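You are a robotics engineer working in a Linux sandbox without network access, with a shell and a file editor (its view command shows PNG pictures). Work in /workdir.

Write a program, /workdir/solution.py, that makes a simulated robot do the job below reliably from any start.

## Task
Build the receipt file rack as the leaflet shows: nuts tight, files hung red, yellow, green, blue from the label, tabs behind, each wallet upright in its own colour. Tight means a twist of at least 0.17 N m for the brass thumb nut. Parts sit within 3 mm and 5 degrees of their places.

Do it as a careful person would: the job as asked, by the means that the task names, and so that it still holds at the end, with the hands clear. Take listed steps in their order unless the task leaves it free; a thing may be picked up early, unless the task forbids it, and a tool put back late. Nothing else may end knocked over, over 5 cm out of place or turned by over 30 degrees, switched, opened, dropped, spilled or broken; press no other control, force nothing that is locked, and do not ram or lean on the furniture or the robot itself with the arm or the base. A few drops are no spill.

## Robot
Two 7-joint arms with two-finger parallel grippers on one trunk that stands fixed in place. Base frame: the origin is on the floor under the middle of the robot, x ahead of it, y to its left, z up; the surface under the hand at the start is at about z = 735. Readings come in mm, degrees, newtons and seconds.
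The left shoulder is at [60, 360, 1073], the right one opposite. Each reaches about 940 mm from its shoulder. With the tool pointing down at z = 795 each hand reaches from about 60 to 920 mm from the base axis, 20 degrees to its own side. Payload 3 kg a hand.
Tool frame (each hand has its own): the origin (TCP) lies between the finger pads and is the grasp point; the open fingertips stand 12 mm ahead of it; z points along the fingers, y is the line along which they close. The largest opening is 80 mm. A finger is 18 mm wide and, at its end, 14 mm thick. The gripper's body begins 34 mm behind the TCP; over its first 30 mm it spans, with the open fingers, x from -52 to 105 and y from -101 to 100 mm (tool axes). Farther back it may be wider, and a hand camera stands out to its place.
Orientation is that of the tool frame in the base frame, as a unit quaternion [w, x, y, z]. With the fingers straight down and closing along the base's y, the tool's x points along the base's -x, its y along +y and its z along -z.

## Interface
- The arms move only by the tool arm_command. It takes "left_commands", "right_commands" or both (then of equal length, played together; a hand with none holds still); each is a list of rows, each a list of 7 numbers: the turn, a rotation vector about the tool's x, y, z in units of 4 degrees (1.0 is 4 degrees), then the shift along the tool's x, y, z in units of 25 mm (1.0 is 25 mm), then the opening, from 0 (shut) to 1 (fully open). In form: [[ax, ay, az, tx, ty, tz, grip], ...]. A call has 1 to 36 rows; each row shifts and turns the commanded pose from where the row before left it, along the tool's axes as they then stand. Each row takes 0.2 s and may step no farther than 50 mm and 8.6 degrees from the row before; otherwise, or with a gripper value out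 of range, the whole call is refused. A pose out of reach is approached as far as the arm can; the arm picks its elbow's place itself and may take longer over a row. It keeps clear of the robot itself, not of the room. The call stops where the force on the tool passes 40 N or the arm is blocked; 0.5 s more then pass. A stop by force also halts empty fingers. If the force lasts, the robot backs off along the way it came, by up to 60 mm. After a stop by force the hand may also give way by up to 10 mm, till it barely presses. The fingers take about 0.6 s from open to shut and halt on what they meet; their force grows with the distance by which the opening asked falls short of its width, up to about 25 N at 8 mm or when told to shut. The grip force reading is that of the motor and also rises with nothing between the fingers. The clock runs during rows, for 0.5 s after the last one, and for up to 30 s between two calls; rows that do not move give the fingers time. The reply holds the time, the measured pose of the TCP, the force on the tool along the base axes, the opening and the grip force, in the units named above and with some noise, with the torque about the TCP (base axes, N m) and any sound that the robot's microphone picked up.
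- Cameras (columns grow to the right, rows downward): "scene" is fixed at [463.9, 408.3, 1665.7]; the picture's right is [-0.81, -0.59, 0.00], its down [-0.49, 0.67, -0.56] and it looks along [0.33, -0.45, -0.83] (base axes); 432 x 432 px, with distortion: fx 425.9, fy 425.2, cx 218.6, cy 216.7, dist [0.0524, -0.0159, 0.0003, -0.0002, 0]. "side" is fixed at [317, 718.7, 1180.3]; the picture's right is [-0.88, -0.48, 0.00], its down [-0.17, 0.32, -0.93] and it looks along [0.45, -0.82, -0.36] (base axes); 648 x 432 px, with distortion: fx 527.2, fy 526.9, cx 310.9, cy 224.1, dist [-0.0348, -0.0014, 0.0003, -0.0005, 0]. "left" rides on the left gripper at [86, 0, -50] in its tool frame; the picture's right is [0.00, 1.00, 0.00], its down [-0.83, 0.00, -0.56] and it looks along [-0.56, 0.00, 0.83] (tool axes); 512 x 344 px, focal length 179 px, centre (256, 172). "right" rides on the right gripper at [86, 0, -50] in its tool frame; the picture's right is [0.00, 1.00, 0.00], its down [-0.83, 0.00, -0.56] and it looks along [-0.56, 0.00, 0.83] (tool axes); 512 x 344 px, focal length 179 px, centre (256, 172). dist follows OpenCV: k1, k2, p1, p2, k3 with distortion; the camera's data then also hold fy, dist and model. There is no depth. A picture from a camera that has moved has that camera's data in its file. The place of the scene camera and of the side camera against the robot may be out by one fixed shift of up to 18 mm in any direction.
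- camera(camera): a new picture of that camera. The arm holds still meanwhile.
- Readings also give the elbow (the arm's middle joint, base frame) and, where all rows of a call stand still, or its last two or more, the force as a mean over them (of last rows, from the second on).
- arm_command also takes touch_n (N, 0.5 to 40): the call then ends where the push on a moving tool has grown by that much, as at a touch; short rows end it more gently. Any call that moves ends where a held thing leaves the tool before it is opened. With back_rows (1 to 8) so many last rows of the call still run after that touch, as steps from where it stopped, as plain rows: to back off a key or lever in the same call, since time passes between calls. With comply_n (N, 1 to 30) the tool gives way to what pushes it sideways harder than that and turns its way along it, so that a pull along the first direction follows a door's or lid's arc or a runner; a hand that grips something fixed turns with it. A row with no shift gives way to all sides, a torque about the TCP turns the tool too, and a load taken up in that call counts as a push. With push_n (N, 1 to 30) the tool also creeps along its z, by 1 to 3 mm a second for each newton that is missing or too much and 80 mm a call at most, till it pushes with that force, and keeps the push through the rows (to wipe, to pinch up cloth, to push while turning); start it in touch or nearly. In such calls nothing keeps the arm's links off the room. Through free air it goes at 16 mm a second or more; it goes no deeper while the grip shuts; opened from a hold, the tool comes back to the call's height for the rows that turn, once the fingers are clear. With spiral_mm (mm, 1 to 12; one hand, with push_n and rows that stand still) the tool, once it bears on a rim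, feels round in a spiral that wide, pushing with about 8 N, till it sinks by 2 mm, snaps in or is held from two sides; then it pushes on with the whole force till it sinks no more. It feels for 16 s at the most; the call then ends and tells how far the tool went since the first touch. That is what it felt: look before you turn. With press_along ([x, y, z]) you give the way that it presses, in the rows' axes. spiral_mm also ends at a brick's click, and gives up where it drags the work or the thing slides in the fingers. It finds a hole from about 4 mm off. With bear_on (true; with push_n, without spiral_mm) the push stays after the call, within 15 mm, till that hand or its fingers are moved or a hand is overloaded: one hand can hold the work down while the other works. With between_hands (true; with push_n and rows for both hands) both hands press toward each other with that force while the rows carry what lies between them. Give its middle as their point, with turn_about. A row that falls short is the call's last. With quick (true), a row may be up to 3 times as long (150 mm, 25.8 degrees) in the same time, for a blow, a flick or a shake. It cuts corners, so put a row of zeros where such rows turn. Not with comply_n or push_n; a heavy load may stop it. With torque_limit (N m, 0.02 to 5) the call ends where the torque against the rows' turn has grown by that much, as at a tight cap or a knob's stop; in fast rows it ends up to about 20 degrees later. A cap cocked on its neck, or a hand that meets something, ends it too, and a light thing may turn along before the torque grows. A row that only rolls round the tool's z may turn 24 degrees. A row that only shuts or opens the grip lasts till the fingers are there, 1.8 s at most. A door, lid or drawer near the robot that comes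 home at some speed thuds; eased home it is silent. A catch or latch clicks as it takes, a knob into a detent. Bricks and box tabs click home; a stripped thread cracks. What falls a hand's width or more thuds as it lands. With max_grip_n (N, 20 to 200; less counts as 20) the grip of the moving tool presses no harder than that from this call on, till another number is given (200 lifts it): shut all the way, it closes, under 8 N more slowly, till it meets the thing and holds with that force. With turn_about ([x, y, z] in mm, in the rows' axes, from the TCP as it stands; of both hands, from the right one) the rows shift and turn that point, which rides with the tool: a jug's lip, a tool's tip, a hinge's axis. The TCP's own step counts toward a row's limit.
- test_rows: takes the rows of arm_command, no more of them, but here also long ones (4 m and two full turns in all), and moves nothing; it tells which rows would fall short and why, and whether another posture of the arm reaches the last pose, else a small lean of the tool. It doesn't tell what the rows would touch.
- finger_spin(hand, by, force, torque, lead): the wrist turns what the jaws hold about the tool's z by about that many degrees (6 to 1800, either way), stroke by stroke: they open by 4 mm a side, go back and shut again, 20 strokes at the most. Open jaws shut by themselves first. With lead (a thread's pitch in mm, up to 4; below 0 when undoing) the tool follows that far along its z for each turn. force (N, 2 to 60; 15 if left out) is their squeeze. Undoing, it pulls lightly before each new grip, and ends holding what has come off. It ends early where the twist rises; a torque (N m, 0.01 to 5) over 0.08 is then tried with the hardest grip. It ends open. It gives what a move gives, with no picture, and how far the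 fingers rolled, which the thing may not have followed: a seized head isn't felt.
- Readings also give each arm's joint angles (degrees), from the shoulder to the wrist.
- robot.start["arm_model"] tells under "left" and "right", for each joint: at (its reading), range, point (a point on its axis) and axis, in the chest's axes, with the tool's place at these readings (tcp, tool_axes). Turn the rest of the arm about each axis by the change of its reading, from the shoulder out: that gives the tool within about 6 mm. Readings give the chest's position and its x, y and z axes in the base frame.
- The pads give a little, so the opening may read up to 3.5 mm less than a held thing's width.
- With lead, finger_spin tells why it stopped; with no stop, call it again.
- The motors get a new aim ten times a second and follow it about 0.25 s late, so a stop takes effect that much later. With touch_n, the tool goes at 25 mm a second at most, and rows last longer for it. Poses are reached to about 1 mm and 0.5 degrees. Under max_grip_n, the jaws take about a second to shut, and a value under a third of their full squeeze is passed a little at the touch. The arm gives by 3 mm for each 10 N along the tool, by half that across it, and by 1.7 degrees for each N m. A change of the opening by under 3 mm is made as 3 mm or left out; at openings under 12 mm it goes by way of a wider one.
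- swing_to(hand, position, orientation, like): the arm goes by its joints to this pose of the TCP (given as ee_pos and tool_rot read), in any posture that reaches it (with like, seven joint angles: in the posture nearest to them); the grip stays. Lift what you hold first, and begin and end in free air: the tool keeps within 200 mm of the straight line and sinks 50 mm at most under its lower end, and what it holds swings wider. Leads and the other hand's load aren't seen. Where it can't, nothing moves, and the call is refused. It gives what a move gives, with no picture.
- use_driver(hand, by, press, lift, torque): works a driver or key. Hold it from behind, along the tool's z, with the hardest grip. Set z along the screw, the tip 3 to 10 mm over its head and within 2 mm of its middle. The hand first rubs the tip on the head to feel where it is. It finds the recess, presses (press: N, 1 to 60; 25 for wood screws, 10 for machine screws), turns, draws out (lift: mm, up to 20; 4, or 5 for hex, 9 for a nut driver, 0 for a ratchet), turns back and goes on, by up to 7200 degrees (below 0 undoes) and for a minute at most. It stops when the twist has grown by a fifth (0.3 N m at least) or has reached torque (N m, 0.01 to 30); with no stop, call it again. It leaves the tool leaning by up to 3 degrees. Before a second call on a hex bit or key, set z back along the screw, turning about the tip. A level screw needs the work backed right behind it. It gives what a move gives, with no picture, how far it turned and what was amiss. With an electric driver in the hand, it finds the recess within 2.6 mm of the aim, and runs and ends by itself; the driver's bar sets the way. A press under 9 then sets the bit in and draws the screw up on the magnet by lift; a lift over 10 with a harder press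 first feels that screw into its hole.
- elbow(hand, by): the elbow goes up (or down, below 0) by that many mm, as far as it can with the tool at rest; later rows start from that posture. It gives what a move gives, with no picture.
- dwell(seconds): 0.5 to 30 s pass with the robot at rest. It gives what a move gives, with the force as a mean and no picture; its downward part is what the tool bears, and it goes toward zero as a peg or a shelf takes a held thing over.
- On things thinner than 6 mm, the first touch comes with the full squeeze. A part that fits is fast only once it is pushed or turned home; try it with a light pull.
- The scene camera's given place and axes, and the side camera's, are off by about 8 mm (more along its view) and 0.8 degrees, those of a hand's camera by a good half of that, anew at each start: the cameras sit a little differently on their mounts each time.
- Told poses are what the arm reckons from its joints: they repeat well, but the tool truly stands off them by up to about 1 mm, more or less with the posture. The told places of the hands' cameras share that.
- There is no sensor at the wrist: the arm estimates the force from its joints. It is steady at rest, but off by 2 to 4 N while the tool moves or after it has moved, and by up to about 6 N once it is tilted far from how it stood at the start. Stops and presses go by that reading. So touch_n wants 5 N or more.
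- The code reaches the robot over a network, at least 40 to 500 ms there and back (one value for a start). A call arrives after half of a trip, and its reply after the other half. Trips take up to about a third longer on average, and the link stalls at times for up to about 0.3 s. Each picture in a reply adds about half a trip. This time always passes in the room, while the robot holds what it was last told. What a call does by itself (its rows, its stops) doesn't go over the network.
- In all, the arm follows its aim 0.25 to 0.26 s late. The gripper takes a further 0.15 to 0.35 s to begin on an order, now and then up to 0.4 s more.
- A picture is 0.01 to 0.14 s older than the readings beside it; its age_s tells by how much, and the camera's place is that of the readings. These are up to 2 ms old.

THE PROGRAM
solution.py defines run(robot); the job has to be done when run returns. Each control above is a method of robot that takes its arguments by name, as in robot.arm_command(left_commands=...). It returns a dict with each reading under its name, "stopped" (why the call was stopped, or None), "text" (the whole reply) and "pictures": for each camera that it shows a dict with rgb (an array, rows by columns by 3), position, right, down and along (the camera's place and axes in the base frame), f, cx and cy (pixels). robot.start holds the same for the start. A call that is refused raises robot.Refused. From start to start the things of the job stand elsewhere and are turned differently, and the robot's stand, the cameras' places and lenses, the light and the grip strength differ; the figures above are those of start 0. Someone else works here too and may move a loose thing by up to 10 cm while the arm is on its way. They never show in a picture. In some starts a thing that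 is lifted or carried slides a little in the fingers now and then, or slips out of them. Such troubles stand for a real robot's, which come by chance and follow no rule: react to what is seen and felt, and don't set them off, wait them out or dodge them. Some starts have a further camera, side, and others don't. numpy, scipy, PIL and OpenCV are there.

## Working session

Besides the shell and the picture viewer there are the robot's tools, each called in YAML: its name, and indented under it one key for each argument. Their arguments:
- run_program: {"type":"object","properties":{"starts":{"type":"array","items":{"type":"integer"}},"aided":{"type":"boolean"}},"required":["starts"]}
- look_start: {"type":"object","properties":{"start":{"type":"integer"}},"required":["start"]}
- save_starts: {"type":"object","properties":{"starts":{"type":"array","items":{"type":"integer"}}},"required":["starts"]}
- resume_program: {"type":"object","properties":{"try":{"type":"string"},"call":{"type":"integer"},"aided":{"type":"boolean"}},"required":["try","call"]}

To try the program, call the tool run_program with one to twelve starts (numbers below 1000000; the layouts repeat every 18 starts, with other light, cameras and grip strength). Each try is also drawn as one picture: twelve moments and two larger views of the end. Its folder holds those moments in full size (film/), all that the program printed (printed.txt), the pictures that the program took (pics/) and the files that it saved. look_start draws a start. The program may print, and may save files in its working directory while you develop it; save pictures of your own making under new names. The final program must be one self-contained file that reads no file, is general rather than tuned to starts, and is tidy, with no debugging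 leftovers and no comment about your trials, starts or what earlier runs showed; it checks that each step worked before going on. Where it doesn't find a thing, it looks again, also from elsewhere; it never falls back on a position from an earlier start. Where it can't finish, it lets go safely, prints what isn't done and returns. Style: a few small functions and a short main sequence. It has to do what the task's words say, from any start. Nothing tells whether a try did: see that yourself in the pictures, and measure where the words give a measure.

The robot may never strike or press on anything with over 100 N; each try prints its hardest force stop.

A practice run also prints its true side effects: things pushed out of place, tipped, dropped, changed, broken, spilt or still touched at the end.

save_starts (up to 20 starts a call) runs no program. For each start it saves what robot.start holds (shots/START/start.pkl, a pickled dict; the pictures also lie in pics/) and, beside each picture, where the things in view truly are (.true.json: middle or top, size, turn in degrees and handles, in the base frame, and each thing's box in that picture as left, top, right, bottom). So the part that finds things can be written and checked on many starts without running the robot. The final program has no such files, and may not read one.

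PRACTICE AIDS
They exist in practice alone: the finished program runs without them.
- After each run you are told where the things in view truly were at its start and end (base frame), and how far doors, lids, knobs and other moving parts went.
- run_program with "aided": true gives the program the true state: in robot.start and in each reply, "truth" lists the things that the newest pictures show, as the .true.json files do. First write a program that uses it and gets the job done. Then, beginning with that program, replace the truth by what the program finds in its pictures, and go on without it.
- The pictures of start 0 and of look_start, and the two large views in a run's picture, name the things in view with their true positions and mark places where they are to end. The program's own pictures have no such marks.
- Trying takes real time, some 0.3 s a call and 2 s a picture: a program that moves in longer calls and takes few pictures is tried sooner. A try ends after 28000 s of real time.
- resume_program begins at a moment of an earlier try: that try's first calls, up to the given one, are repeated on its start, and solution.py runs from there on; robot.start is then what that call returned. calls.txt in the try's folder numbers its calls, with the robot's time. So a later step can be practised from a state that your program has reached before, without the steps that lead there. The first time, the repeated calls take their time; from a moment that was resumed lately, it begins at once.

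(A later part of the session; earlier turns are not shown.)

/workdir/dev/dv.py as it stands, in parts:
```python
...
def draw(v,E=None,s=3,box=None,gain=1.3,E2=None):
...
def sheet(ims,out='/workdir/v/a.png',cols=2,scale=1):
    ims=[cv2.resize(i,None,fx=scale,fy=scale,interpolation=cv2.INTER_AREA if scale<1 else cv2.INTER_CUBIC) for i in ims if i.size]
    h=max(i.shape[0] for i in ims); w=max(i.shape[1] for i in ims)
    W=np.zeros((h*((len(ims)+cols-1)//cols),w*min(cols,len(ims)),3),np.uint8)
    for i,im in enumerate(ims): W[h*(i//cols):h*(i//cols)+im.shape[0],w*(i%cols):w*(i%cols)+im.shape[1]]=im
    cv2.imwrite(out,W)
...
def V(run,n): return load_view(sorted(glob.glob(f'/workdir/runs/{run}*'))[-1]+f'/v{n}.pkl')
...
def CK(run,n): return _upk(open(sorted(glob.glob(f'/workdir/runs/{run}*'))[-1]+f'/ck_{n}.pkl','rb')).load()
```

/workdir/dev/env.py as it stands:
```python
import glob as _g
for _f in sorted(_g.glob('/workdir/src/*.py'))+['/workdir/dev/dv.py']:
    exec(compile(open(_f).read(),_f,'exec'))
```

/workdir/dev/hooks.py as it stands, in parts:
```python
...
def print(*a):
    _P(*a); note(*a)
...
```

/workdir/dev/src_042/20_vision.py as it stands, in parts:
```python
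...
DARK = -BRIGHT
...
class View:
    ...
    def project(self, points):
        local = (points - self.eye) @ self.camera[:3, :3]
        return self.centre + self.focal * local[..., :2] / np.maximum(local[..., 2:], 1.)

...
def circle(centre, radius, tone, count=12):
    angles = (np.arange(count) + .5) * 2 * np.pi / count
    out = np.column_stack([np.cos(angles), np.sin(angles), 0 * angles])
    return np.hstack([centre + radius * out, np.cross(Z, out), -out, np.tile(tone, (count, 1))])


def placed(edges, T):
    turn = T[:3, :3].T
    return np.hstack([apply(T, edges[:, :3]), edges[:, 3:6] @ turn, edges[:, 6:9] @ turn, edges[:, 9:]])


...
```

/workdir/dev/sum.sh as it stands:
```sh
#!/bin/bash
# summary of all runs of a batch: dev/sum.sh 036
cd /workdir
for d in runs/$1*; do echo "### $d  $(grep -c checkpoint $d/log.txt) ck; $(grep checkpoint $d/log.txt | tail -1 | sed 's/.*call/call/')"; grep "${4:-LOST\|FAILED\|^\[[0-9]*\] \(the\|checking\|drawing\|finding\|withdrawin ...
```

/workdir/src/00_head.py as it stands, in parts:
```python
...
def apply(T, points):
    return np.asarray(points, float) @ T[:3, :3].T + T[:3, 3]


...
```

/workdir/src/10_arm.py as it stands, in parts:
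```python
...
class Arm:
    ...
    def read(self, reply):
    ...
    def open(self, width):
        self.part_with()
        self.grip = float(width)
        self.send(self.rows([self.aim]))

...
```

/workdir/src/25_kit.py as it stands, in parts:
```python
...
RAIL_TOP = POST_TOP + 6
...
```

```bash
cd /workdir; cat src/85_strays.py; dev/sum.sh 054 200
```

```text
# ---------------------------------------------------------------- finding a part that has slipped

FLIPS = [pose(), pose(yaw=180), pose(pitch=180), pose(roll=180)]
FLATS = [*FILES.values(), *WALLETS.values()]

# Turns about its middle that leave a part as good as it was.
TURNS = {WEIGHT: FLIPS, RAIL: FLIPS, **dict.fromkeys((POST, NUT), [pose(yaw=yaw) for yaw in range(0, 360, 15)]),
         **dict.fromkeys(FILES.values(), FLIPS[:1]), **dict.fromkeys(WALLETS.values(), FLIPS[:2])}

# What tells a part's top from its bottom: the stud, the collar, the tab and the label.
BOSSES = {POST: prism(circle(0, 3, ANY, 8)[:, :2], 13) + 13 * Z,
          NUT: prism(circle(0, 6.5, ANY, 12)[:, :2], 3.5) - 10.5 * Z,
          **{FILES[colour]: box(44.5, 2, 22) + (1.31 * place, 14, 22) for colour, place in PLACES.items()},
          **dict.fromkeys(WALLETS.values(), box(53, 11, 12) - 5 * Z)}
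POST_FACE = Part("post", "bright metal", box(1, 12, 152))       # a fallen post's other faces only mirror the ground


def look_from(job, arm, ideal, things):
    """A view from the free place that is nearest to an ideal one."""
    for shift in sorted(grid((200, 25), (100, 25), (100, 25)) + (-200, 0, 100), key=np.linalg.norm):
        for stand in (hand(*ideal + shift, 0, pitch) for pitch in (0, 15)):
            way = fits(job, arm, stand, 80, things, 12) and route(job, arm, arm.aim, stand, 80, things)
            if way:
                arm.move(*way, stand)
                return arm.look()
    raise Trouble("no place is free to look from")


def survey(job, point, rise, *more):
    """Three views of a point from about that high above it, with known parts of a like colour masked."""
    arm, things = job.use(job.left if point[1] > job.kit[1, 3] else job.right), np.array([*obstacles(job), *more])
    arm.grip = 80.
    views = [look_from(job, arm, point + vec(-back, aside, 0) * (20 + rise / 4) + (20, 0, rise), things)
             for back, aside in ((0, -1), (1.2, 0), (0, 1))]
    alike = (job.part.colour, "yellow") if job.part is NUT else (job.part.colour,)
    for view in views:
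        view.blocks = [(part.bulk, T) for part, T in job.others() if part.colour in alike]
        view.blocks += [(LEAFLET, job.kit), (TABLE_FRONT, job.kit), (LABEL, job.base)] * ("metal" in alike)
    return views


def match(views, part, guess, radius):
    """The pose within a radius of a guess at which a part best explains the views, and whether it does so well."""
    rng, shape, size = np.random.default_rng(0), part.shape - at(part.middle), np.ptp(part.shape, axis=(0, 1))
    likes, sharps = [view.likeness(part.colour) for view in views], [view.sharpness() for view in views]
    centre, lever = guess @ part.middle, np.sqrt(size @ size - size ** 2)[::-1] / 115
    spots = (*at(centre)[:2], MAT + 90) + grid((radius, radius / 50), (radius, radius / 50), (96, 4))
    chance = np.prod([view.pick(like, spots) for view, like in zip(views, likes)], 0).astype(float) ** 2 + 1e-12
    T = np.tile(centre, (40000, 1, 1))
    T[1:, :3, 3] = rng.choice(spots, len(T) - 1, p=chance / chance.sum())
    T[10000:, :3, :3] = Rotation.random(len(T) - 10000, rng).as_matrix()
    for step in np.geomspace(min(12, size.max() / 8), .7, 16):
        full, plain = np.mean([fill(view, like, shape, T, max(2, step), 3) for view, like in zip(views, likes)], 0)
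        edged = np.mean([np.subtract(*fill(view, sharp, shape, T, 0, 3)) for view, sharp in zip(views, sharps)], 0)
        corners = spread(T, shape.reshape(-1, 3))
        beyond = np.maximum((500, -2000, MAT - 12) - corners, corners - (950, 2000, 1100)).clip(0).max((1, 2))
        order = np.argsort(beyond / 20 + .4 * np.abs(T[:, 2, :3]).sum(1) - full - plain - 2 * full * edged
                           + np.linalg.norm(T[:, :2, 3] - at(centre)[:2], axis=1) / 1000)
        kept, plain = T[order[:max(10, int(step * 20))]], plain[order[0]]
        noise = 2 * step * rng.standard_normal((1500, 6)) * rng.random((1500, 6)) ** 2 / np.r_[1, 1, 1, lever]
        T = np.concatenate([kept, rng.choice(kept, len(noise)) @ poses(noise)])
    T, edges = kept[0], [outline(shape, kept[0], view) for view in views]
    x, share = fit(views, lambda x, view: placed(edges[views.index(view)], T @ pose(*x)),
                   np.r_[2, 2, 2, np.minimum(2 / lever, 2)], (3, 2, 1.5))
    note("match", part.name, [view.call for view in views], six(T @ pose(*x)), full[order[0]], plain, share)  #dev
    return T @ pose(*x) @ inv(part.middle), plain > .4 and share > .45


def middle_of(job):
    return at(job.loose @ job.part.middle)


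def variants(part, T, turns):
    return [T @ part.middle @ turn @ inv(part.middle) for turn in turns]


def face_up(T):
    """The pose of a fallen post, rolled about its length till its x points up."""
    return T @ pose(yaw=np.degrees(np.arctan2(T[2, 1], T[2, 0])))


def hunt(job, aside):
    """Finds the part in work, however it lies, about where it was last or aside from there."""
    def unlikely(T):
        moves = np.linalg.norm((apply(T, part.shape[1]) - apply(job.loose, part.shape[1]))[:, :2], axis=1).mean()
        if part not in BOSSES:
            return moves
        if part is NUT and abs(T[2, 2]) > .9:
            return np.abs(obstacles(job)[..., 2].max((1, 2)) - apply(T, (0, 0, -7))[2] + 7).min()
        return moves - 2000 * np.mean([support(view, outline(BOSSES[part], T, view), T[None]) for view in views[:3]])

    part, views = job.part, survey(job, vec(*middle_of(job)[:2], MAT + 30) + aside, 250)
    T, found = match(views, part, moved(job.loose, aside), 200)
    if found and part in (POST, NUT):
        views = survey(job, at(T @ part.middle), 70, apply(T, part.bulk)) + views
        if part is POST and abs(T[2, 2]) < .65:
            T, found = match(views, POST_FACE, face_up(T) @ pose(6), 50)
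            T = face_up(T) @ pose(-6)
        else:
            T, found = match(views, part, T, 25)
    if found:
        note("flips", vec(*map(unlikely, variants(part, T, FLIPS))))  #dev
        T = min(variants(part, T, FLIPS), key=unlikely)
        job.loose = min(variants(part, T, TURNS[part]), key=lambda T: angle(T, job.origin))
        note("hunted", part.name, six(job.loose), tilt_of(job.loose))  #dev
    return found


# ---------------------------------------------------------------- putting a part that has slipped to rights

BENCH = pose(-188, -270, -22)       # a free place on the mat

# Where a part may be pinched.
HANDLES = {WEIGHT: [(x, 0, -6) for x in (0, -25, 25)], RAIL: [(x, 0, 0) for x in range(-60, 61, 30)],
           POST: [(0, 0, z) for z in range(-12, -150, -32)], NUT: [(0, 0, 0), (0, 0, -5)],
           **dict.fromkeys(FILES.values(), [(x, 0, -8) for x in (-42, 0, 42)]
                           + [(x, 0, z) for x in (-84, 84) for z in (-8, -40, -70)]),
           **dict.fromkeys(WALLETS.values(), [(-37, 0, -8), (0, 0, 0), (37, 0, -8)]
                           + [(x, 0, z) for x in (-74, 74) for z in (-8, -40, -70, -128)])}


def resting(part, place, *turn):
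    """The pose of a part that is turned in some way and rests with its middle above a place."""
    T = pose(0, 0, 0, *turn) @ inv(part.middle)
    return place @ moved(T, (0, 0, -apply(T, part.bulk)[..., 2].min()))


def homes(job):
    """Groups of poses for the part in work: first those from which it can be taken on, then the stages before."""
    part, front = job.part, job.kit @ pose(-185, 0, -14)
    if part is WEIGHT:
        return [[resting(part, job.kit @ BENCH @ pose(23))]]
    if part is RAIL:
        return [[resting(part, front @ pose(-5), 90)]]
    if part is POST:
        return [[resting(part, place, yaw, 90) for yaw in (90, -90)] for place in (job.kit @ BENCH, job.base @ pose(-55))]
    if part is NUT:
        return [[resting(part, job.kit @ HANDOVER @ pose(z=-14), 0, pitch) for pitch in {tilt, -tilt}]
                for tilt in (0, 25, 38, 112, 180)]
    side, pitches = (1, [(0,)]) if part in FILES.values() else (-1, [(0,), (90, -90)])
    return [[resting(part, place, yaw, pitch) for yaw in (-70, 70) for pitch in group]
            for group in pitches for place in (job.kit @ pose(-185, 270 * side, -22), front)]


def ready(job):
    """Whether the usual steps can go on from where the part in work is."""
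    part, T, things, (x, y, z) = job.part, job.loose, obstacles(job), at(inv(job.kit) @ job.loose)
    if tilt_of(T) > (12 if part is NUT else 4):
        return False
    if part is WEIGHT:
        return abs(z - 8) < 3 and x < -80 and y < -150 or distance(T, job.base @ pose(*POCKET + (0, 0, 14))) < 3
    if part is POST:
        return any(fits(job, arm, T @ POST_GRIP, 40, things) for arm in (job.left, job.right))
    if part is RAIL:
        return abs(z + 8) < 3 and abs(y) < 25 and abs(abs(yaw_of(T)) - 90) < 10
    if part is NUT:
        return x < -140 and y > -30 and len(free_turns(job, job.left, T)) > 1 or z > NUT_TOP - 4
    if abs(y) < 20 and z > FILE_TOP - 4:
        return True
    return (fits(job, job.left, T @ file_grip(part), 13, things) if part in FILES.values()
            else fits(job, job.right, T @ WALLET_GRIP, 28, things))


def put_down(arm, way, end):
    arm.move(*way, moved(end, (0, 0, 22)), step=25, turn=6)
    arm.feel(moved(end, (0, 0, -8)), 5, 2)
    arm.open(arm.width + 14)
    arm.glide(arm.aim @ pose(z=-35))


def put_back(job, arm):
    """Gets rid of the held part: at a home if there is a way, and else on what lies below."""
    stands = [resting(POST, place, yaw) for place in (job.kit @ BENCH, job.base @ pose(-40)) for yaw in (0, -90, 90)]
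    for home in stands if job.part is POST else sum(homes(job), []):
        end = holding_at(arm, home)
        way = route(job, arm, arm.aim, end, round(arm.width), obstacles(job), arm.load)
        if way and arm.follows(*way, end):
            return put_down(arm, way, end)
    try:
        arm.feel(moved(arm.aim, (0, 0, MAT - arm.aim[2, 3])))
    finally:
        arm.open(arm.width + 14)


def grips(job, group):
    """The ways to put the part at one of some homes, easiest first: the home, the part's pose and the hand's in it."""
    part, choices = job.part, []
    most, step, backs = ((120, 76), 15, (0, 4)) if part in FLATS else ((46, 46), 5, (0, 4, 8, 12))
    leans = [pose(0, 0, 0, yaw, pitch) for yaw in (0, 180) for pitch in range(-180, 180, step)]
    for home, lean in ((home, lean) for home in group for lean in leans if tilt_of(home @ lean) < most[1]):
        for T in (T for T in variants(part, job.loose, TURNS[part]) if tilt_of(T @ lean) < most[0]):
            cost = sum(tilt_of(end) + (yaw_of(end) / 20) ** 2 for end in (T @ lean, home @ lean)) + 90 * abs(T[2, 1])
            choices += [(cost + np.linalg.norm(handle - at(part.middle)) / 6 + 2 * back, home, T,
                         moved(lean, handle) @ DOWN @ pose(z=-back)) for handle in HANDLES[part] for back in backs]
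    return [choice[1:] for choice in sorted(choices, key=lambda choice: choice[0])]


def pinch(job, arm, way, T, grip):
    """Comes along the fingers to a part that lies anyhow, and takes hold."""
    arm.grip = job.part.thickness + 12
    arm.move(*way, T @ grip @ pose(z=-35), within=1.5)
    if arm.feel(T @ grip, 6, 3) and distance(arm.aim, T @ grip) > 3:
        raise Trouble(f"the fingers came down on the {job.part.name}")
    arm.shut(job.part.thickness, inv(T) @ arm.aim)


def solid(part, T, margin=0):
    return apply(T, swollen(part.shape if part in FLATS else part.bulk, margin))


def room_for(job, arm, T, grip, things):
    """Whether the open hand has room to come along the fingers to a grip."""
    things = np.array([*things, solid(job.part, T)])
    return all(fits(job, arm, T @ grip @ pose(z=z), job.part.thickness + 12, things) for z in (0, -18, -35))


def transfer(job):
    """Takes the part as it lies and puts it down at the first home to which one grip leads; tells whether any did."""
    part, things, opening = job.part, obstacles(job), job.part.thickness + 12
    for group in homes(job):
        if any(distance(T, home) < 30 and angle(T, home) < 28 and (part is not NUT or tilt_of(home) > 45)
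               for T in variants(part, job.loose, TURNS[part]) for home in group):
            break
        for home, T, grip in grips(job, group):
            for arm in (job.right, job.left):
                start, end = T @ grip, home @ grip
                if not (fits(job, arm, end, opening, things) and room_for(job, arm, T, grip, things)):
                    continue
                carry = route(job, arm, start, end, opening, things, inv(grip))
                way = carry and route(job, arm, arm.aim, start @ pose(z=-35), opening, np.array([*things, solid(part, T)]))
                if way and arm.follows(*way, start, *carry, end):
                    note("transfer", arm.name, six(start @ DOWN), six(end @ DOWN), at(grip), carry[0][2, 3])  #dev
                    pinch(job, arm, way, T, grip)
                    put_down(arm, carry, holding_at(arm, home))
                    return True
    return False


def slideways(job, things):
    """The shifts by which the part can be slid, best first.

    A file or wallet that lies flat has to stand out over the table's edge; anything else needs room for a grip.
    """
    def cost(shift):
        if part in FLATS and tilt_of(job.loose) > 60:
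            return np.hypot(3 * (x + shift[0] - front), abs(y + shift[1]) - 250)
        room = sum(any(room_for(job, arm, moved(T, shift), grip, things) for arm in (job.left, job.right))
                   for _, T, grip in choices[::len(choices) // 120 + 1])
        return np.abs(shift) @ (.4, .8, 0) + (-100 * min(room + 3, 9) if room else x + shift[0])

    part, shifts, (x, y, _) = job.part, [], apply(inv(job.kit), middle_of(job))
    body, front = solid(part, job.loose, -2), -222 if part in FLATS else -190
    underside = body[..., 2].max() - np.ptp(part.shape, axis=(0, 1)).min() + 5
    fences = np.array([thing for thing in things if thing[..., 2].max() > underside and not collide(body, thing)])
    for way in (pose(yaw=yaw)[:3, 0] for yaw in range(0, 360, 15)):
        for shift in np.outer(range(15, 330, 12), way):
            if collide(body + shift, fences) or x + shift[0] < front or abs(y + shift[1]) > max(400, abs(y) + 1):
                break
            shifts.append(shift)
    choices = [choice for group in homes(job)[:2 if part in FLATS else None] for choice in grips(job, group)]
    return sorted(shifts, key=cost)


def touches(job):
    """Poses in which the shut fingertips touch the part's upper face, the handiest first."""
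    T, half = job.loose @ job.part.middle, np.ptp(job.part.shape, axis=(0, 1)) / 2
    up = np.eye(3)[np.argmax(np.abs(T[2, :3]))]
    spots = np.unique(grid(*3 * [(1, .5)]) * np.abs(half - 16) * (1 - up), axis=0) + up * half * np.sign(T[2, :3])
    tools = [hand(*point, *turn) @ pose(z=-12.5) for point in apply(T, spots)
             for turn in grid((90, 45), (20, 20), (20, 20))]
    return sorted(tools, key=lambda tool: tilt_of(tool @ DOWN) + abs(yaw_of(tool)) / 10
                  + np.linalg.norm(at(tool) - at(T) - .3 * half.max() * X) / 2)


def slide(job):
    """Slides the part under the shut fingertips to where it is easier to take. The hand comes in from there."""
    things = obstacles(job)
    everything = np.array([*things, solid(job.part, job.loose)])
    starts = [(arm, tool) for tool in touches(job) for arm in (job.right, job.left)
              if fits(job, arm, moved(tool, (0, 0, 8)), 0, things, 4)]
    for shift in slideways(job, things) if starts else ():
        for arm, tool in starts[::len(starts) // 60 + 1]:
            low, high = ([moved(tool, along + rise * Z) for along in (shift, 0)] for rise in (8, 28))
            way = (low[0][0, 3] > job.kit[0, 3] - 205 and passable(job, arm, *low, 0, things, 4)
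                   and passable(job, arm, *high, 0, everything, 3) and route(job, arm, arm.aim, high[0], 0, everything))
            if way and arm.follows(*way, *high, tool, low[0]):
                note("slide", arm.name, six(tool @ DOWN), shift)  #dev
                arm.grip = 0.
                arm.move(*way, *high, step=25, within=1.5)
                arm.feel(moved(tool, (0, 0, -12)), 5, 2)
                arm.press(arm.aim, 7)
                job.loose = moved(job.loose, shift)
                arm.press(moved(arm.aim, shift), 7)
                return arm.glide(high[0])
    raise Trouble(f"the {job.part.name} lies where the hands cannot get at it")


def on_bench(job):
    """Whether the post lies across the mat, with room for the hand at its top."""
    x, y, z = apply(inv(job.kit @ BENCH), middle_of(job))
    return -24 < x < 9 and abs(y) < 70 and z < 10 and abs(job.loose[1, 2]) > .99


def erect_post(job, arm):
    """Takes the lying post near its top with the hand leaning one way, and stands it up by leaning the other way."""
    T, grip = face_up(job.loose) @ pose(yaw=180), hand(0, 0, -22, 0, 60) @ pose(z=-11.5)
    pinch(job, arm, [raised(T @ grip, 1000)], T, grip)
    end = holding_at(arm, resting(POST, job.kit @ BENCH @ pose(0, 30), -90))
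    put_down(arm, (raised(arm.aim, MAT + 175), raised(end, MAT + 175)), end)


def free_hands(job):
    """Lets go of what is held and takes both hands away."""
    for arm in (job.left, job.right):
        arm.aim = arm.tool
        if arm.holding:
            put_back(job, arm)
        arm.open(min(80, arm.width + 8))
        park(arm)


def recover(job, aside):
    """Finds the part in work and makes it ready for the usual steps."""
    for _ in range(8):
        found = hunt(job, aside)
        if ready(job) and (found or not aside.any()):
            job.loose = pose(*at(job.loose), yaw_of(job.loose))
            return
        if not found:
            raise Trouble(f"the {job.part.name} is nowhere in sight")
        for arm in (job.left, job.right):
            park(arm)
        if job.part is POST and on_bench(job):
            erect_post(job, job.right)
        elif not transfer(job):
            slide(job)
        aside = 0 * aside
    raise Trouble(f"the {job.part.name} cannot be put to rights")


### runs/054_start81  9 ck; call 497 t 751.3
[178] LOST post [718.15 22.17 942.01 -0.22 -0.12 0.06] 0.0 after 6.0 [-58.2 190.9 46.1]
[178] the near left post: the post slipped out of the fingers
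[201] hunted post [864.09 67.8 786.15 3.76 -89.94 0. ] 89.94
[204] transfer right [724.38 58.61 794.01 3.76 0.06 -0. ] [ 613.38 -192.67 758. -89.88 -0. 0. ] [ 8. -0. -140.] 908.0
[231] hunted post [ 615.43 -333.41 749.13 0.45 -0. 90.15] 90.15
[264] hunted post [ 613.25 -227.02 902.06 0.67 -0.01 0.03] 0.03
[314] LOST post [ 862.84 -101.44 942.81 -0.05 0.24 -0.22] 0.0 after 5.2 [-23.7 66.8 46.6]
[314] the far right post: the post slipped out of the fingers
[337] hunted post [886.72 14.63 751.53 -0.47 -0. -90.12] 90.12
[339] the far right post: the post lies where the hands cannot get at it
[361] hunted post [ 885.88 -137.88 751.52 -0.24 -0. 89.93] 89.93
[363] the far right post: the post lies where the hands cannot get at it
### runs/054_start82  10 ck; call 305 t 516.2
[154] r 1 at [691.53 123.51 925.35] err [ 1.17 6.2 21.89] [ 0.5 -1.2 0.3] f [ 0.8 -0.4 0.4] t [ 0.05 0.03 -0.2 ] w 11.7 row 1 (right hand): the force on the tool passed its limit a
[154] the far left post: the right hand met something on its way
[183] hunted post [ 616.17 -248.76 896.46 2.49 0.38 0.06] 0.38
### runs/054_start83  10 ck; call 347 t 471.7
[190] LOST post [698.82 74.45 941.53 -0.22 -0.23 0.05] 0.0 after 6.8 [-76.5 243.6 46.3]
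[190] the near left post: the post slipped out of the fingers
[213] hunted post [806.66 103.11 791.3 -33.28 -44.55 -79.92] 82.84
[216] transfer right [736.59 20.73 785.77 49.61 7.16 -0. ] [ 612.53 -225.19 758. -89.86 -0. 0. ] [ 8. -0. -108.] 908.0
[245] hunted post [ 612.47 -333.57 750.63 0.11 -0. 89.75] 89.75
[277] hunted post [ 611.7 -227.6 896.66 2.61 0.3 0.04] 0.3
### runs/054_start84  10 ck; call 373 t 606.5
[153] LOST post [690.41 65.15 903.55 -0.13 -0.25 0.2 ] 0.0 after 13.5 [-29.4 282.4 6. ]
[153] the far left post: the post slipped out of the fingers
[176] hunted post [769.05 60.15 772.1 -46.03 -45. -90.27] 90.19
[179] transfer right [714.54 7.23 780.35 44.15 -0.19 -0. ] [ 611.74 -304.92 758. -89.95 -0. 0. ] [ 8. -0. -76.] 858.0
[207] hunted post [ 610.64 -383.97 749.3 -0.25 0. 89.88] 89.88
[238] hunted post [ 610.11 -273.23 900.46 4.32 0. -0. ] 0.0
[310] LOST post [ 829.07 -217.37 942.96 0.14 0.24 0.08] 0.0 after 5.0 [-0.9 -0.3 47. ]
[310] the near right post: the post slipped out of the fingers
[333] hunted post [ 828.48 -216.72 902.26 2.61 0.14 -0.09] 0.17
### runs/054_start85  16 ck; call 1023 t 1767.5
[109] LOST weight [600.78 -38.49 810.71 67.72 0.03 -0.07] 0.0 after 5.9 [-13.7 257.9 36.8]
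[109] the weight: the weight slipped out of the fingers
[123] hunted weight [567.78 -55.58 777.97 60.35 10.53 -16. ] 19.08
[126] transfer right [569.74 -55.48 772.3 60.35 10.53 -16. ] [ 637.19 -305.25 768. 0.22 -0. 0. ] [ 0. 0. -6.] 818.0
[142] hunted weight [ 636.32 -305.47 775.19 -0.09 0.39 0. ] 0.39
[284] LOST rail [611.05 -32.5 851.7 92.43 0.08 0.08] 0.0 after 3.4 [ 0.1 -0.1 93.2]
[284] the right rail: the rail slipped out of the fingers
[299] hunted rail [619.92 -30.79 758.46 92.82 0.02 -0.89] 0.89
[347] LOST rail [772.3 69.4 957.13 0. -0.11 0.23] 0.0 after 7.0 [142.5 104.6 200.3]
[347] the left rail: the rail slipped out of the fingers
[361] hunted rail [731.73 122.72 750.35 168.69 0.07 -1.11] 1.11
[382] hunted rail [693.5 123.89 751.55 168.77 0.5 -0.18] 0.53
### runs/054_start86  15 ck; call 813 t 1443.6
[413] the near left nut: the nut is not on its stud
[436] hunted nut [629.52 263.28 758.16 -4.08 -1.79 0.51] 1.86
[632] the near right nut: the nut lies where the fingers have no room
[655] hunted nut [675.91 197.68 743.93 -31.86 0.38 178.7 ] 178.65
[657] the near right nut: the nut lies where the hands cannot get at it
[678] hunted nut [676.07 197.55 743.82 -15.11 0.11 179.12] 179.11
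[680] the near right nut: the nut lies where the hands cannot get at it
[701] hunted nut [676.22 197.72 743.89 79.15 -0.94 178.99] 178.62
[703] the near right nut: the nut lies where the hands cannot get at it
[724] hunted nut [676.07 197.88 743.9 54.76 -0.37 179.26] 179.17
[726] the near right nut: the nut lies where the hands cannot get at it
[747] hunted nut [676.2 197.86 743.72 106.36 -0.39 179.67] 179.49
### runs/054_start87  20 ck; call 1487 t 2315.1
[176] the far left post: the base is not in sight
[432] the near left nut: the rail is not in sight
[455] hunted nut [630.43 321.12 758.3 5.93 -0.21 -0.03] 0.21
[467] the near left nut: the rail is not in sight
[490] hunted nut [630.63 321.13 758.02 -0.2 -0.27 0.33] 0.43
[787] LOST blue file [ 776.14 240.52 1071.89 -28.06 -0.18 0.45] 0.0 after 6.1 [ -12. -106.6 203. ]
[787] the blue file: the blue file slipped out of the fingers
[801] hunted blue file [751.39 165.79 757.49 -0.81 0.21 117.49] 117.49
[803] the blue file: the blue file lies where the hands cannot get at it
[815] hunted blue file [751.09 165.82 758.28 -0.83 -0.24 117.62] 117.62
[817] the blue file: the blue file lies where the hands cannot get at it
[829] hunted blue file [751.35 165.81 758.45 -0.46 -0.22 117.31] 117.31
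### runs/054_start88  16 ck; call 1107 t 1974.4
[106] LOST weight [ 603.71 -173.82 806.08 -23.86 0.14 0.08] 0.0 after 5.5 [-10.3 212.9 31.6]
[106] the weight: the weight slipped out of the fingers
[120] hunted weight [ 602.58 -226.88 774.89 -24.16 -0.25 -0.4 ] 0.47
[263] LOST rail [610.7 -35.08 932.86 89.68 0.08 0.08] 0.0 after 4.4 [ 0.1 0.7 175.2]
[263] the right rail: the rail slipped out of the fingers
[278] hunted rail [601.15 -34.26 758.15 89.79 0.07 0.18] 0.19
[326] LOST rail [760.9 61.1 957.5 -7.45 -0.24 0.1 ] 0.0 after 7.4 [131.7 96.3 199.6]
[326] the left rail: the rail slipped out of the fingers
[340] hunted rail [731.03 38.65 775.72 174.34 0.77 -86.08] 86.08
[361] hunted rail [732.16 46.16 776.49 175.2 3.14 82.74] 82.75
[382] hunted rail [728.17 49.17 776.98 174.97 3.61 82.24] 82.25
[400] hunted rail [685.69 29.84 777.42 149.59 0.89 84.75] 84.75
### runs/054_start89  15 ck; call 1003 t 1915.3
[208] the near right post: the post cannot be made out in the fingers
[235] hunted post [ 702.77 -127.65 772.45 -0.53 89.73 0. ] 89.73
[238] transfer right [ 746.81 -128.06 780.24 -0.53 -0.27 0. ] [ 612.34 -273.65 758. -89.95 -0. 0. ] [ 8. 0. -44.] 908.0
[265] hunted post [ 611.88 -230.42 749.45 0.38 0. -89.65] 89.65
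[298] hunted post [ 611.29 -274.22 899.74 4.38 0.13 -0. ] 0.13
[498] the near left nut: the rail is not in sight
[521] hunted nut [610.33 324.61 757.73 -0.58 -0.59 -0.26] 0.65
[724] the near right nut: the rail is not in sight
[747] hunted nut [614.12 149.24 758.02 -3.75 1.28 -0.48] 1.37
[761] the near right nut: the rail is not in sight
[784] hunted nut [613.96 149.47 758.26 5.73 0.84 -0.36] 0.92
[798] the near right nut: the rail is not in sight
### runs/054_start90  16 ck; call 995 t 2103.1
[104] LOST weight [ 597.7 -118. 804. 66.43 -0.45 0.08] 0.0 after 6.9 [-16.2 294.8 29.8]
[104] the weight: the weight slipped out of the fingers
[118] hunted weight [ 562.23 -169.24 772.67 84.89 0.15 -23.7 ] 23.7
[121] transfer right [ 564.63 -169.44 767.17 84.89 0.15 -23.7 ] [ 635.19 -355.24 768. -0.03 -0. 0. ] [ 0. 0. -6.] 817.17
[138] hunted weight [ 634.52 -354.72 775.08 0.21 -0.12 -0.49] 0.51
[283] LOST rail [613.19 -83.04 958.66 91.3 0.08 0.08] 0.0 after 6.1 [ -0.1 0.2 201.9]
[283] the right rail: the rail slipped out of the fingers
[297] hunted rail [616.01 -81.72 757.55 90.98 -0.14 -1.27] 1.28
[343] LOST rail [628.2 -85.7 876.94 -90.16 -0. 0.32] 0.0 after 4.9 [ -0.4 -0.1 120.4]
[343] the left rail: the rail slipped out of the fingers
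[357] hunted rail [629.28 -86.94 758.14 89.93 0.3 -1.53] 1.56
[399] LOST nut [715.4 19.29 959.84 -9.71 -0.05 -0.32] 0.0 after 8.1 [ 86. -143.3 201.6]
### runs/054_start92  15 ck; call 868 t 1397.9
[589] the near right nut: the rail is not in sight
[612] hunted nut [630.33 106.49 757.45 2.81 0.92 -1.01] 1.36
[626] the near right nut: the rail is not in sight
[649] hunted nut [630.05 106.7 757.56 -6.96 0.28 -1.07] 1.11
[663] the near right nut: the rail is not in sight
[686] hunted nut [629.65 106.73 757.8 4.52 0.44 -0.64] 0.78
[700] the near right nut: the rail is not in sight
[723] hunted nut [630.4 106.44 757.35 1.9 1.25 -0.89] 1.53
[737] the near right nut: the rail is not in sight
[760] hunted nut [629.36 106.72 758.46 5.9 -0.52 -0.99] 1.12
[774] the near right nut: the rail is not in sight
[797] hunted nut [629.98 106.96 757.56 -3.51 0.22 -0.88] 0.91
### runs/054_start98  23 ck; call 2296 t 3685.5
[363] the near left nut: the rail is not in sight
[386] hunted nut [630.42 429.83 758.13 -6.56 -0.91 0.11] 0.91
[398] the near left nut: the rail is not in sight
[421] hunted nut [630.59 429.86 757.68 -7.16 -0.3 -0.07] 0.31
[433] the near left nut: the rail is not in sight
[456] hunted nut [630. 255.97 758.72 -1.06 -1.21 -0.41] 1.28
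[468] the near left nut: the rail is not in sight
[491] hunted nut [630.18 255.87 758.47 6.18 -0.95 -0.51] 1.07
[503] the near left nut: the rail is not in sight
[526] hunted nut [630.53 429.79 758.03 -2.95 -0.8 0.32] 0.86
[538] the near left nut: the rail is not in sight
[561] hunted nut [630.57 429.79 758.06 -7.49 -0.17 -0.74] 0.76
```

```bash
cd /workdir; for r in runs/054_start*; do echo "## $r"; grep -E "locate rail|nut on|checkpoint (9|10|11|12|13|14) " $r/log.txt | awk '/checkpoint 10/{f=1} f' | cut -c1-130 | head -30; done
```

```text
## runs/054_start81
## runs/054_start82
## runs/054_start83
## runs/054_start84
## runs/054_start85
[465] == checkpoint 10 call 465 t 661.0
[472] locate rail 472 [773.91  69.23 908.01   0.14] 0.76 0.88
[514] locate rail 514 [773.71  69.25 908.01   0.2 ] 0.71 0.83
[535] nut on [ 1.12 -1.01  0.  ] [ -0.24  -0.9  161.48] 0.34
[588] == checkpoint 11 call 588 t 941.4
[594] locate rail 594 [773.57  69.84 908.01   1.49] 0.5 0.52
[597] locate rail 597 [773.38  70.22 908.01   1.5 ] 0.8 0.52
[641] locate rail 641 [773.35  69.83 908.01   1.41] 0.48 0.55
[644] locate rail 644 [773.82  71.36 908.01   2.66] 0.73 0.52
[664] nut on [ 0.98 -2.31  0.  ] [  0.6   -0.51 161.92] 0.21
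[705] == checkpoint 12 call 705 t 1149.6
[713] locate rail 713 [ 773.61 -141.55  908.     -0.39] 0.48 0.8
[790] locate rail 790 [ 773.71 -141.77  908.     -0.43] 0.48 0.75
[810] nut on [ 0.83 -0.73  0.  ] [  1.19  -0.37 162.94] 0.17
[861] == checkpoint 13 call 861 t 1491.6
[867] locate rail 867 [ 770.5  -143.35  908.      1.97] 0.33 0.48
[870] locate rail 870 [ 772.84 -141.65  908.      3.22] 0.76 0.45
[916] locate rail 916 [ 772.71 -142.96  908.      1.88] 0.39 0.53
[919] locate rail 919 [ 772.6  -141.87  908.      2.79] 0.8 0.44
[957] nut on [-0.45 -4.88  0.  ] [  1.08   1.24 162.04] 0.37
[1022] == checkpoint 14 call 1022 t 1766.8
## runs/054_start86
[286] == checkpoint 10 call 286 t 400.7
[293] locate rail 293 [771.82 118.56 907.99  -0.19] 0.63 0.86
[315] nut on [ 0.25 -1.14 -0.  ] [  0.39   0.75 161.52] -0.56
[377] == checkpoint 11 call 377 t 648.3
[383] locate rail 383 [770.3  119.39 907.99   0.88] 0.42 0.59
[386] locate rail 386 [770.07 119.5  907.99   0.93] 0.73 0.53
[408] nut on [-1.43 -1.18 -0.  ] [  0.29  -0.21 162.63] -0.17
[442] locate rail 442 [770.67 118.54 907.99   1.1 ] 0.5 0.59
[445] locate rail 445 [771.16 118.57 907.99   1.31] 0.72 0.52
[466] nut on [-0.48 -2.5  -0.  ] [ -0.09   0.08 161.76] 0.2
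[506] == checkpoint 12 call 506 t 879.0
[514] locate rail 514 [771.3  -92.49 908.    -0.01] 0.58 0.78
[552] nut on [ 0.04  0.44 -0.  ] [ -0.47  -0.12 161.48] -0.49
[614] == checkpoint 13 call 614 t 1155.1
[620] locate rail 620 [770.06 -93.73 908.     1.03] 0.42 0.56
[623] locate rail 623 [770.18 -93.94 908.     0.97] 0.81 0.42
## runs/054_start87
[326] == checkpoint 10 call 326 t 438.7
[333] locate rail 333 [772.36 111.98 908.02  -0.06] 0.62 0.78
[354] nut on [ 0.15 -7.23 -0.  ] [  0.95  -0.22 162.89] 1.13
[420] == checkpoint 11 call 420 t 688.5
[426] locate rail 426 [773.03 119.9  908.02   0.01] 0.37 0.53
[429] locate rail 429 [772.37 120.17 908.02   0.1 ] 0.54 0.53
[432] locate rail 432 [772.03 119.97 908.02  -0.18] 0.48 0.52
[461] locate rail 461 [772.56 120.31 908.03   0.1 ] 0.41 0.53
[464] locate rail 464 [772.56 120.25 908.03   0.08] 0.55 0.52
[467] locate rail 467 [773.2  119.75 908.03  -0.75] 0.51 0.44
[496] locate rail 496 [773.13 120.23 908.03   0.01] 0.43 0.55
[499] locate rail 499 [772.41 120.2  908.03  -0.06] 0.61 0.52
[520] nut on [-0.36  1.38  0.  ] [  0.66   0.7  161.36] 0.55
[561] == checkpoint 12 call 561 t 925.3
[569] locate rail 569 [773.24 -91.96 908.03   0.11] 0.7 0.72
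[609] nut on [ 0.93  1.6  -0.  ] [  0.81   1.08 162.66] -1.61
[675] == checkpoint 13 call 675 t 1210.0
[681] locate rail 681 [772.13 -92.81 908.03   1.11] 0.4 0.5
[684] locate rail 684 [771.81 -91.28 908.03   2.09] 0.69 0.44
[723] nut on [-0.96 -1.72 -0.  ] [ -0.14   1.31 161.02] 0.42
[769] == checkpoint 14 call 769 t 1391.0
## runs/054_start88
[502] == checkpoint 10 call 502 t 774.3
[509] locate rail 509 [773.03  68.91 907.99   0.22] 0.85 0.84
[548] locate rail 548 [772.75  68.86 907.99   0.29] 0.81 0.81
[591] locate rail 591 [773.38  69.1  907.99   0.25] 0.65 0.72
[642] locate rail 642 [771.06  68.55 907.99   0.03] 0.84 0.75
[663] nut on [-1.72 -1.4  -0.  ] [  0.07   0.53 161.24] 0.17
[714] == checkpoint 11 call 714 t 1172.7
[720] locate rail 720 [771.22  69.14 907.99   1.7 ] 0.68 0.52
[763] locate rail 763 [770.95  69.16 907.99   1.57] 0.73 0.56
[783] nut on [-1.61 -2.94 -0.  ] [  0.49   0.32 161.94] 0.07
[823] == checkpoint 12 call 823 t 1381.1
[831] locate rail 831 [ 772.54 -142.31  908.     -0.56] 0.78 0.89
[895] locate rail 895 [ 772.51 -142.22  908.     -0.56] 0.82 0.88
[915] nut on [ 0.84  0.05 -0.  ] [  0.25  -0.23 162.33] 0.03
[968] == checkpoint 13 call 968 t 1718.1
[974] locate rail 974 [ 770.82 -141.97  908.      0.98] 0.67 0.56
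[1038] locate rail 1038 [ 770.45 -141.75  908.      0.51] 0.65 0.62
[1060] nut on [-1.49 -0.88 -0.  ] [  0.11   0.36 161.83] 0.13
[1106] == checkpoint 14 call 1106 t 1973.5
## runs/054_start89
[390] == checkpoint 10 call 390 t 658.5
[397] locate rail 397 [772.12  68.06 908.01  -0.01] 0.73 0.89
[418] nut on [ 0.21 -0.47 -0.01] [  1.36  -0.07 161.12] 1.1
[486] == checkpoint 11 call 486 t 935.4
[492] locate rail 492 [771.97  68.8  908.02   0.55] 0.51 0.53
[495] locate rail 495 [781.29  69.09 908.02   0.55] 0.63 0.47
[498] locate rail 498 [771.13  68.95 908.02   0.88] 0.58 0.47
[527] locate rail 527 [771.91  68.92 908.02   0.32] 0.49 0.53
[530] locate rail 530 [771.86  69.16 908.02   0.91] 0.55 0.52
[533] locate rail 533 [771.79  68.82 908.02   0.87] 0.71 0.56
[554] nut on [-0.36 -0.22 -0.  ] [  0.84  -0.24 161.36] -0.55
[594] == checkpoint 12 call 594 t 1159.5
[602] locate rail 602 [ 772.82 -143.61  908.03   -0.09] 0.39 0.75
[605] locate rail 605 [ 773.02 -143.07  908.03    0.29] 0.64 0.64
[644] nut on [1.14 1.27 0.  ] [ -0.05   0.79 161.71] -2.17
[712] == checkpoint 13 call 712 t 1483.5
[718] locate rail 718 [ 770.84 -143.79  908.02    0.83] 0.42 0.53
[721] locate rail 721 [ 771.65 -143.84  908.02    1.06] 0.49 0.47
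[724] locate rail 724 [ 770.56 -145.74  908.02   -0.59] 0.37 0.41
[755] locate rail 755 [ 771.52 -143.88  908.02    0.94] 0.39 0.55
[758] locate rail 758 [ 768.82 -142.99  908.02    1.6 ] 0.48 0.34
[761] locate rail 761 [ 770.38 -143.74  908.02    0.96] 0.38 0.48
[792] locate rail 792 [ 771.1  -143.76  908.03    0.88] 0.41 0.5
[795] locate rail 795 [ 771.31 -143.22  908.03    1.35] 0.53 0.47
[798] locate rail 798 [ 771.09 -143.67  908.03    0.97] 0.34 0.48
[829] locate rail 829 [ 770.89 -143.77  908.03    0.88] 0.41 0.52
[832] locate rail 832 [ 771.11 -143.08  908.03    1.43] 0.55 0.5
[835] locate rail 835 [ 770.79 -145.62  908.03   -0.56] 0.37 0.47
[866] locate rail 866 [ 770.88 -143.95  908.03    0.89] 0.4 0.53
[869] locate rail 869 [ 771.7  -143.98  908.03    0.99] 0.46 0.52
## runs/054_start90
[378] == checkpoint 10 call 378 t 657.8
[385] locate rail 385 [773.17  20.15 908.02  -0.55] 0.63 0.88
[460] locate rail 460 [773.2   20.04 908.02  -0.59] 0.73 0.83
[481] nut on [ 0.99 -0.48 -0.  ] [  0.66   0.95 162.28] 0.34
[546] == checkpoint 11 call 546 t 1078.5
[552] locate rail 552 [773.64  19.09 908.02   1.37] 0.46 0.5
[555] locate rail 555 [773.24  20.74 908.02   2.58] 0.59 0.44
[558] locate rail 558 [773.23  18.89 908.02   1.27] 0.52 0.69
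[600] locate rail 600 [773.13  19.33 908.02   1.22] 0.46 0.56
[603] locate rail 603 [773.21  20.45 908.02   2.34] 0.6 0.5
[606] locate rail 606 [773.59  18.97 908.02   1.04] 0.48 0.69
[627] nut on [ 0.93 -3.18  0.  ] [ -0.01  -0.87 161.31] -0.69
[667] == checkpoint 12 call 667 t 1342.5
[675] locate rail 675 [ 771.99 -192.96  908.02   -0.53] 0.38 0.81
[678] locate rail 678 [ 771.69 -193.12  908.02   -0.42] 0.85 0.69
[720] nut on [ 1.22  0.45 -0.  ] [  0.77   0.25 161.26] -0.02
[771] == checkpoint 13 call 771 t 1655.0
[777] locate rail 777 [ 769.83 -193.71  908.03    0.8 ] 0.26 0.5
[780] locate rail 780 [ 768.86 -192.66  908.03    1.92] 0.67 0.41
[783] locate rail 783 [ 773.37 -195.19  908.03   -3.31] 0.29 0.41
[814] locate rail 814 [ 771.64 -193.7   908.03    0.67] 0.32 0.48
[817] locate rail 817 [ 772.14 -193.83  908.03    0.66] 0.63 0.47
[892] locate rail 892 [ 771.01 -192.59  908.03   -0.12] 0.33 0.48
[895] locate rail 895 [ 771.93 -193.06  908.03   -0.2 ] 0.61 0.45
[898] locate rail 898 [ 773.81 -197.31  908.03   -3.18] 0.36 0.45
[928] locate rail 928 [ 771.31 -192.7   908.03    0.12] 0.35 0.48
[931] locate rail 931 [ 771.03 -192.59  908.03   -0.22] 0.62 0.5
[952] nut on [-0.3  -0.87 -0.  ] [  0.38   0.58 161.75] -0.31
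[994] == checkpoint 14 call 994 t 2101.9
## runs/054_start92
[285] == checkpoint 10 call 285 t 367.0
[292] locate rail 292 [772.57  20.85 908.01  -0.5 ] 0.55 0.83
[313] nut on [ 0.74 -1.69 -0.  ] [  1.09   0.96 161.65] 0.91
[393] == checkpoint 11 call 393 t 614.0
[399] locate rail 399 [765.12  21.47 908.02   0.95] 0.47 0.45
[402] locate rail 402 [772.14  21.72 908.02   1.13] 0.77 0.47
[423] nut on [ 0.44 -1.49 -0.  ] [  1.49  -0.28 160.92] 0.34
[463] == checkpoint 12 call 463 t 769.2
[471] locate rail 471 [ 771.74 -188.99  908.02   -0.03] 0.45 0.89
[510] nut on [ 0.38  1.13 -0.01] [  0.06  -0.27 161.68] -1.27
[577] == checkpoint 13 call 577 t 1053.0
[583] locate rail 583 [ 770.17 -192.03  908.03    1.93] 0.31 0.56
[586] locate rail 586 [ 770.3  -190.69  908.03    3.06] 0.49 0.45
[589] locate rail 589 [ 769.97 -191.94  908.03    1.95] 0.22 0.45
[620] locate rail 620 [ 769.98 -192.16  908.03    2.  ] 0.35 0.52
[623] locate rail 623 [ 770.27 -192.26  908.03    2.13] 0.44 0.5
[626] locate rail 626 [ 778.36 -193.57  908.03   -0.17] 0.34 0.34
[657] locate rail 657 [ 770.24 -192.2   908.03    1.98] 0.34 0.53
[660] locate rail 660 [ 770.79 -192.28  908.03    2.35] 0.48 0.44
[663] locate rail 663 [ 777.44 -193.22  908.03   -1.43] 0.35 0.45
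[694] locate rail 694 [ 769.82 -192.14  908.03    1.94] 0.37 0.55
[697] locate rail 697 [ 767.37 -191.05  908.03    3.98] 0.5 0.41
[700] locate rail 700 [ 769.9  -192.23  908.03    1.59] 0.22 0.48
[731] locate rail 731 [ 770.09 -191.84  908.03    1.89] 0.42 0.52
[734] locate rail 734 [ 770.06 -191.95  908.03    2.23] 0.52 0.47
[737] locate rail 737 [ 769.77 -193.15  908.03    0.86] 0.26 0.41
[768] locate rail 768 [ 770.39 -191.99  908.03    2.08] 0.31 0.58
[771] locate rail 771 [ 770.66 -191.98  908.03    2.06] 0.51 0.5
[774] locate rail 774 [ 778.27 -191.66  908.03    1.93] 0.38 0.42
[805] locate rail 805 [ 770.39 -192.25  908.03    1.9 ] 0.34 0.55
## runs/054_start98
[274] == checkpoint 10 call 274 t 359.0
[281] locate rail 281 [772.78 170.03 908.     0.27] 0.6 0.84
[301] nut on [ 0.9   0.13 -0.01] [  0.85   1.59 161.82] 0.26
[351] == checkpoint 11 call 351 t 581.4
[357] locate rail 357 [772.3  169.94 908.     0.95] 0.43 0.53
[360] locate rail 360 [775.3  171.21 908.     2.42] 0.48 0.48
[363] locate rail 363 [772.04 169.78 908.     0.74] 0.4 0.47
[392] locate rail 392 [772.01 169.84 908.01   0.89] 0.41 0.53
[395] locate rail 395 [771.84 169.54 908.01   0.85] 0.59 0.45
[398] locate rail 398 [772.24 169.65 908.01   0.74] 0.44 0.56
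[427] locate rail 427 [772.02 169.67 908.01   0.85] 0.41 0.58
[430] locate rail 430 [772.09 170.97 908.01   1.76] 0.5 0.47
[433] locate rail 433 [771.8  169.73 908.01   0.76] 0.43 0.48
[462] locate rail 462 [772.13 169.58 908.01   0.83] 0.42 0.5
[465] locate rail 465 [771.77 170.95 908.01   1.91] 0.48 0.48
[468] locate rail 468 [772.12 169.57 908.01   0.67] 0.39 0.53
[497] locate rail 497 [772.03 169.58 908.01   0.91] 0.41 0.53
[500] locate rail 500 [772.   169.44 908.01   0.81] 0.55 0.5
[503] locate rail 503 [772.03 168.85 908.01   0.27] 0.49 0.52
[532] locate rail 532 [772.45 169.75 908.01   0.87] 0.44 0.53
[535] locate rail 535 [772.47 170.93 908.01   2.08] 0.58 0.5
[538] locate rail 538 [771.85 169.62 908.01   0.77] 0.42 0.52
[567] locate rail 567 [771.86 169.5  908.01   0.8 ] 0.39 0.52
[570] locate rail 570 [775.06 171.05 908.01   2.14] 0.5 0.44
[573] locate rail 573 [771.87 169.96 908.01   0.77] 0.44 0.5
[635] locate rail 635 [772.5  169.79 908.01   0.7 ] 0.4 0.55
[638] locate rail 638 [772.34 169.34 908.01   0.62] 0.56 0.47
[641] locate rail 641 [772.46 169.41 908.01   0.71] 0.41 0.55
[670] locate rail 670 [771.59 169.37 908.02   0.67] 0.44 0.53
[673] locate rail 673 [772.38 169.7  908.02   0.9 ] 0.63 0.47
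```

```bash
cd /workdir; cat > /tmp/a.py <<'E'
exec(open('/workdir/dev/env.py').read())
L=[('054_start85',594,NEAR_LEFT,11),('054_start85',867,NEAR_RIGHT,13),('054_start86',383,NEAR_LEFT,11),('054_start92',583,NEAR_RIGHT,13),('054_start98',357,NEAR_LEFT,11),('054_start87',333,FAR_LEFT,10),('054_start87',426,NEAR_LEFT,11),('054_start89',602,FAR_RIGHT,12)]
ims=[]
for run,n,s,ck in L:
    v=V(run,n); base=CK(run,ck)['job']['base']
    E=placed(np.vstack([circle(s+(0,0,RAIL_TOP),3.9,DARK),circle(s+(0,0,RAIL_TOP+7),3,DARK)]),base)
    u=v.project(apply(base,s+(0,0,RAIL_TOP)))
    im=draw(v,E,8)[::-1,::-1]
    x,y=(u*8).astype(int); print(u,np.linalg.norm(v.eye-apply(base,s+(0,0,RAIL_TOP))))
    ims.append(np.ascontiguousarray(im[max(0,y-240):y+240,x-200:x+200][::-1,::-1]))
sheet(ims,cols=4)
E
python3 /tmp/a.py
```

```text
[249.9  150.33] 142.65479691349194
[254.75 154.66] 145.14134961574945
[249.42 155.53] 136.04057870459175
[254.89 152.03] 149.78567097680045
[254.76 148.17] 139.1275439413445
[254.33 228.06] 209.547855765584
[253.74 149.19] 146.4781223669339
[252.98 233.51] 203.52176897203185
```

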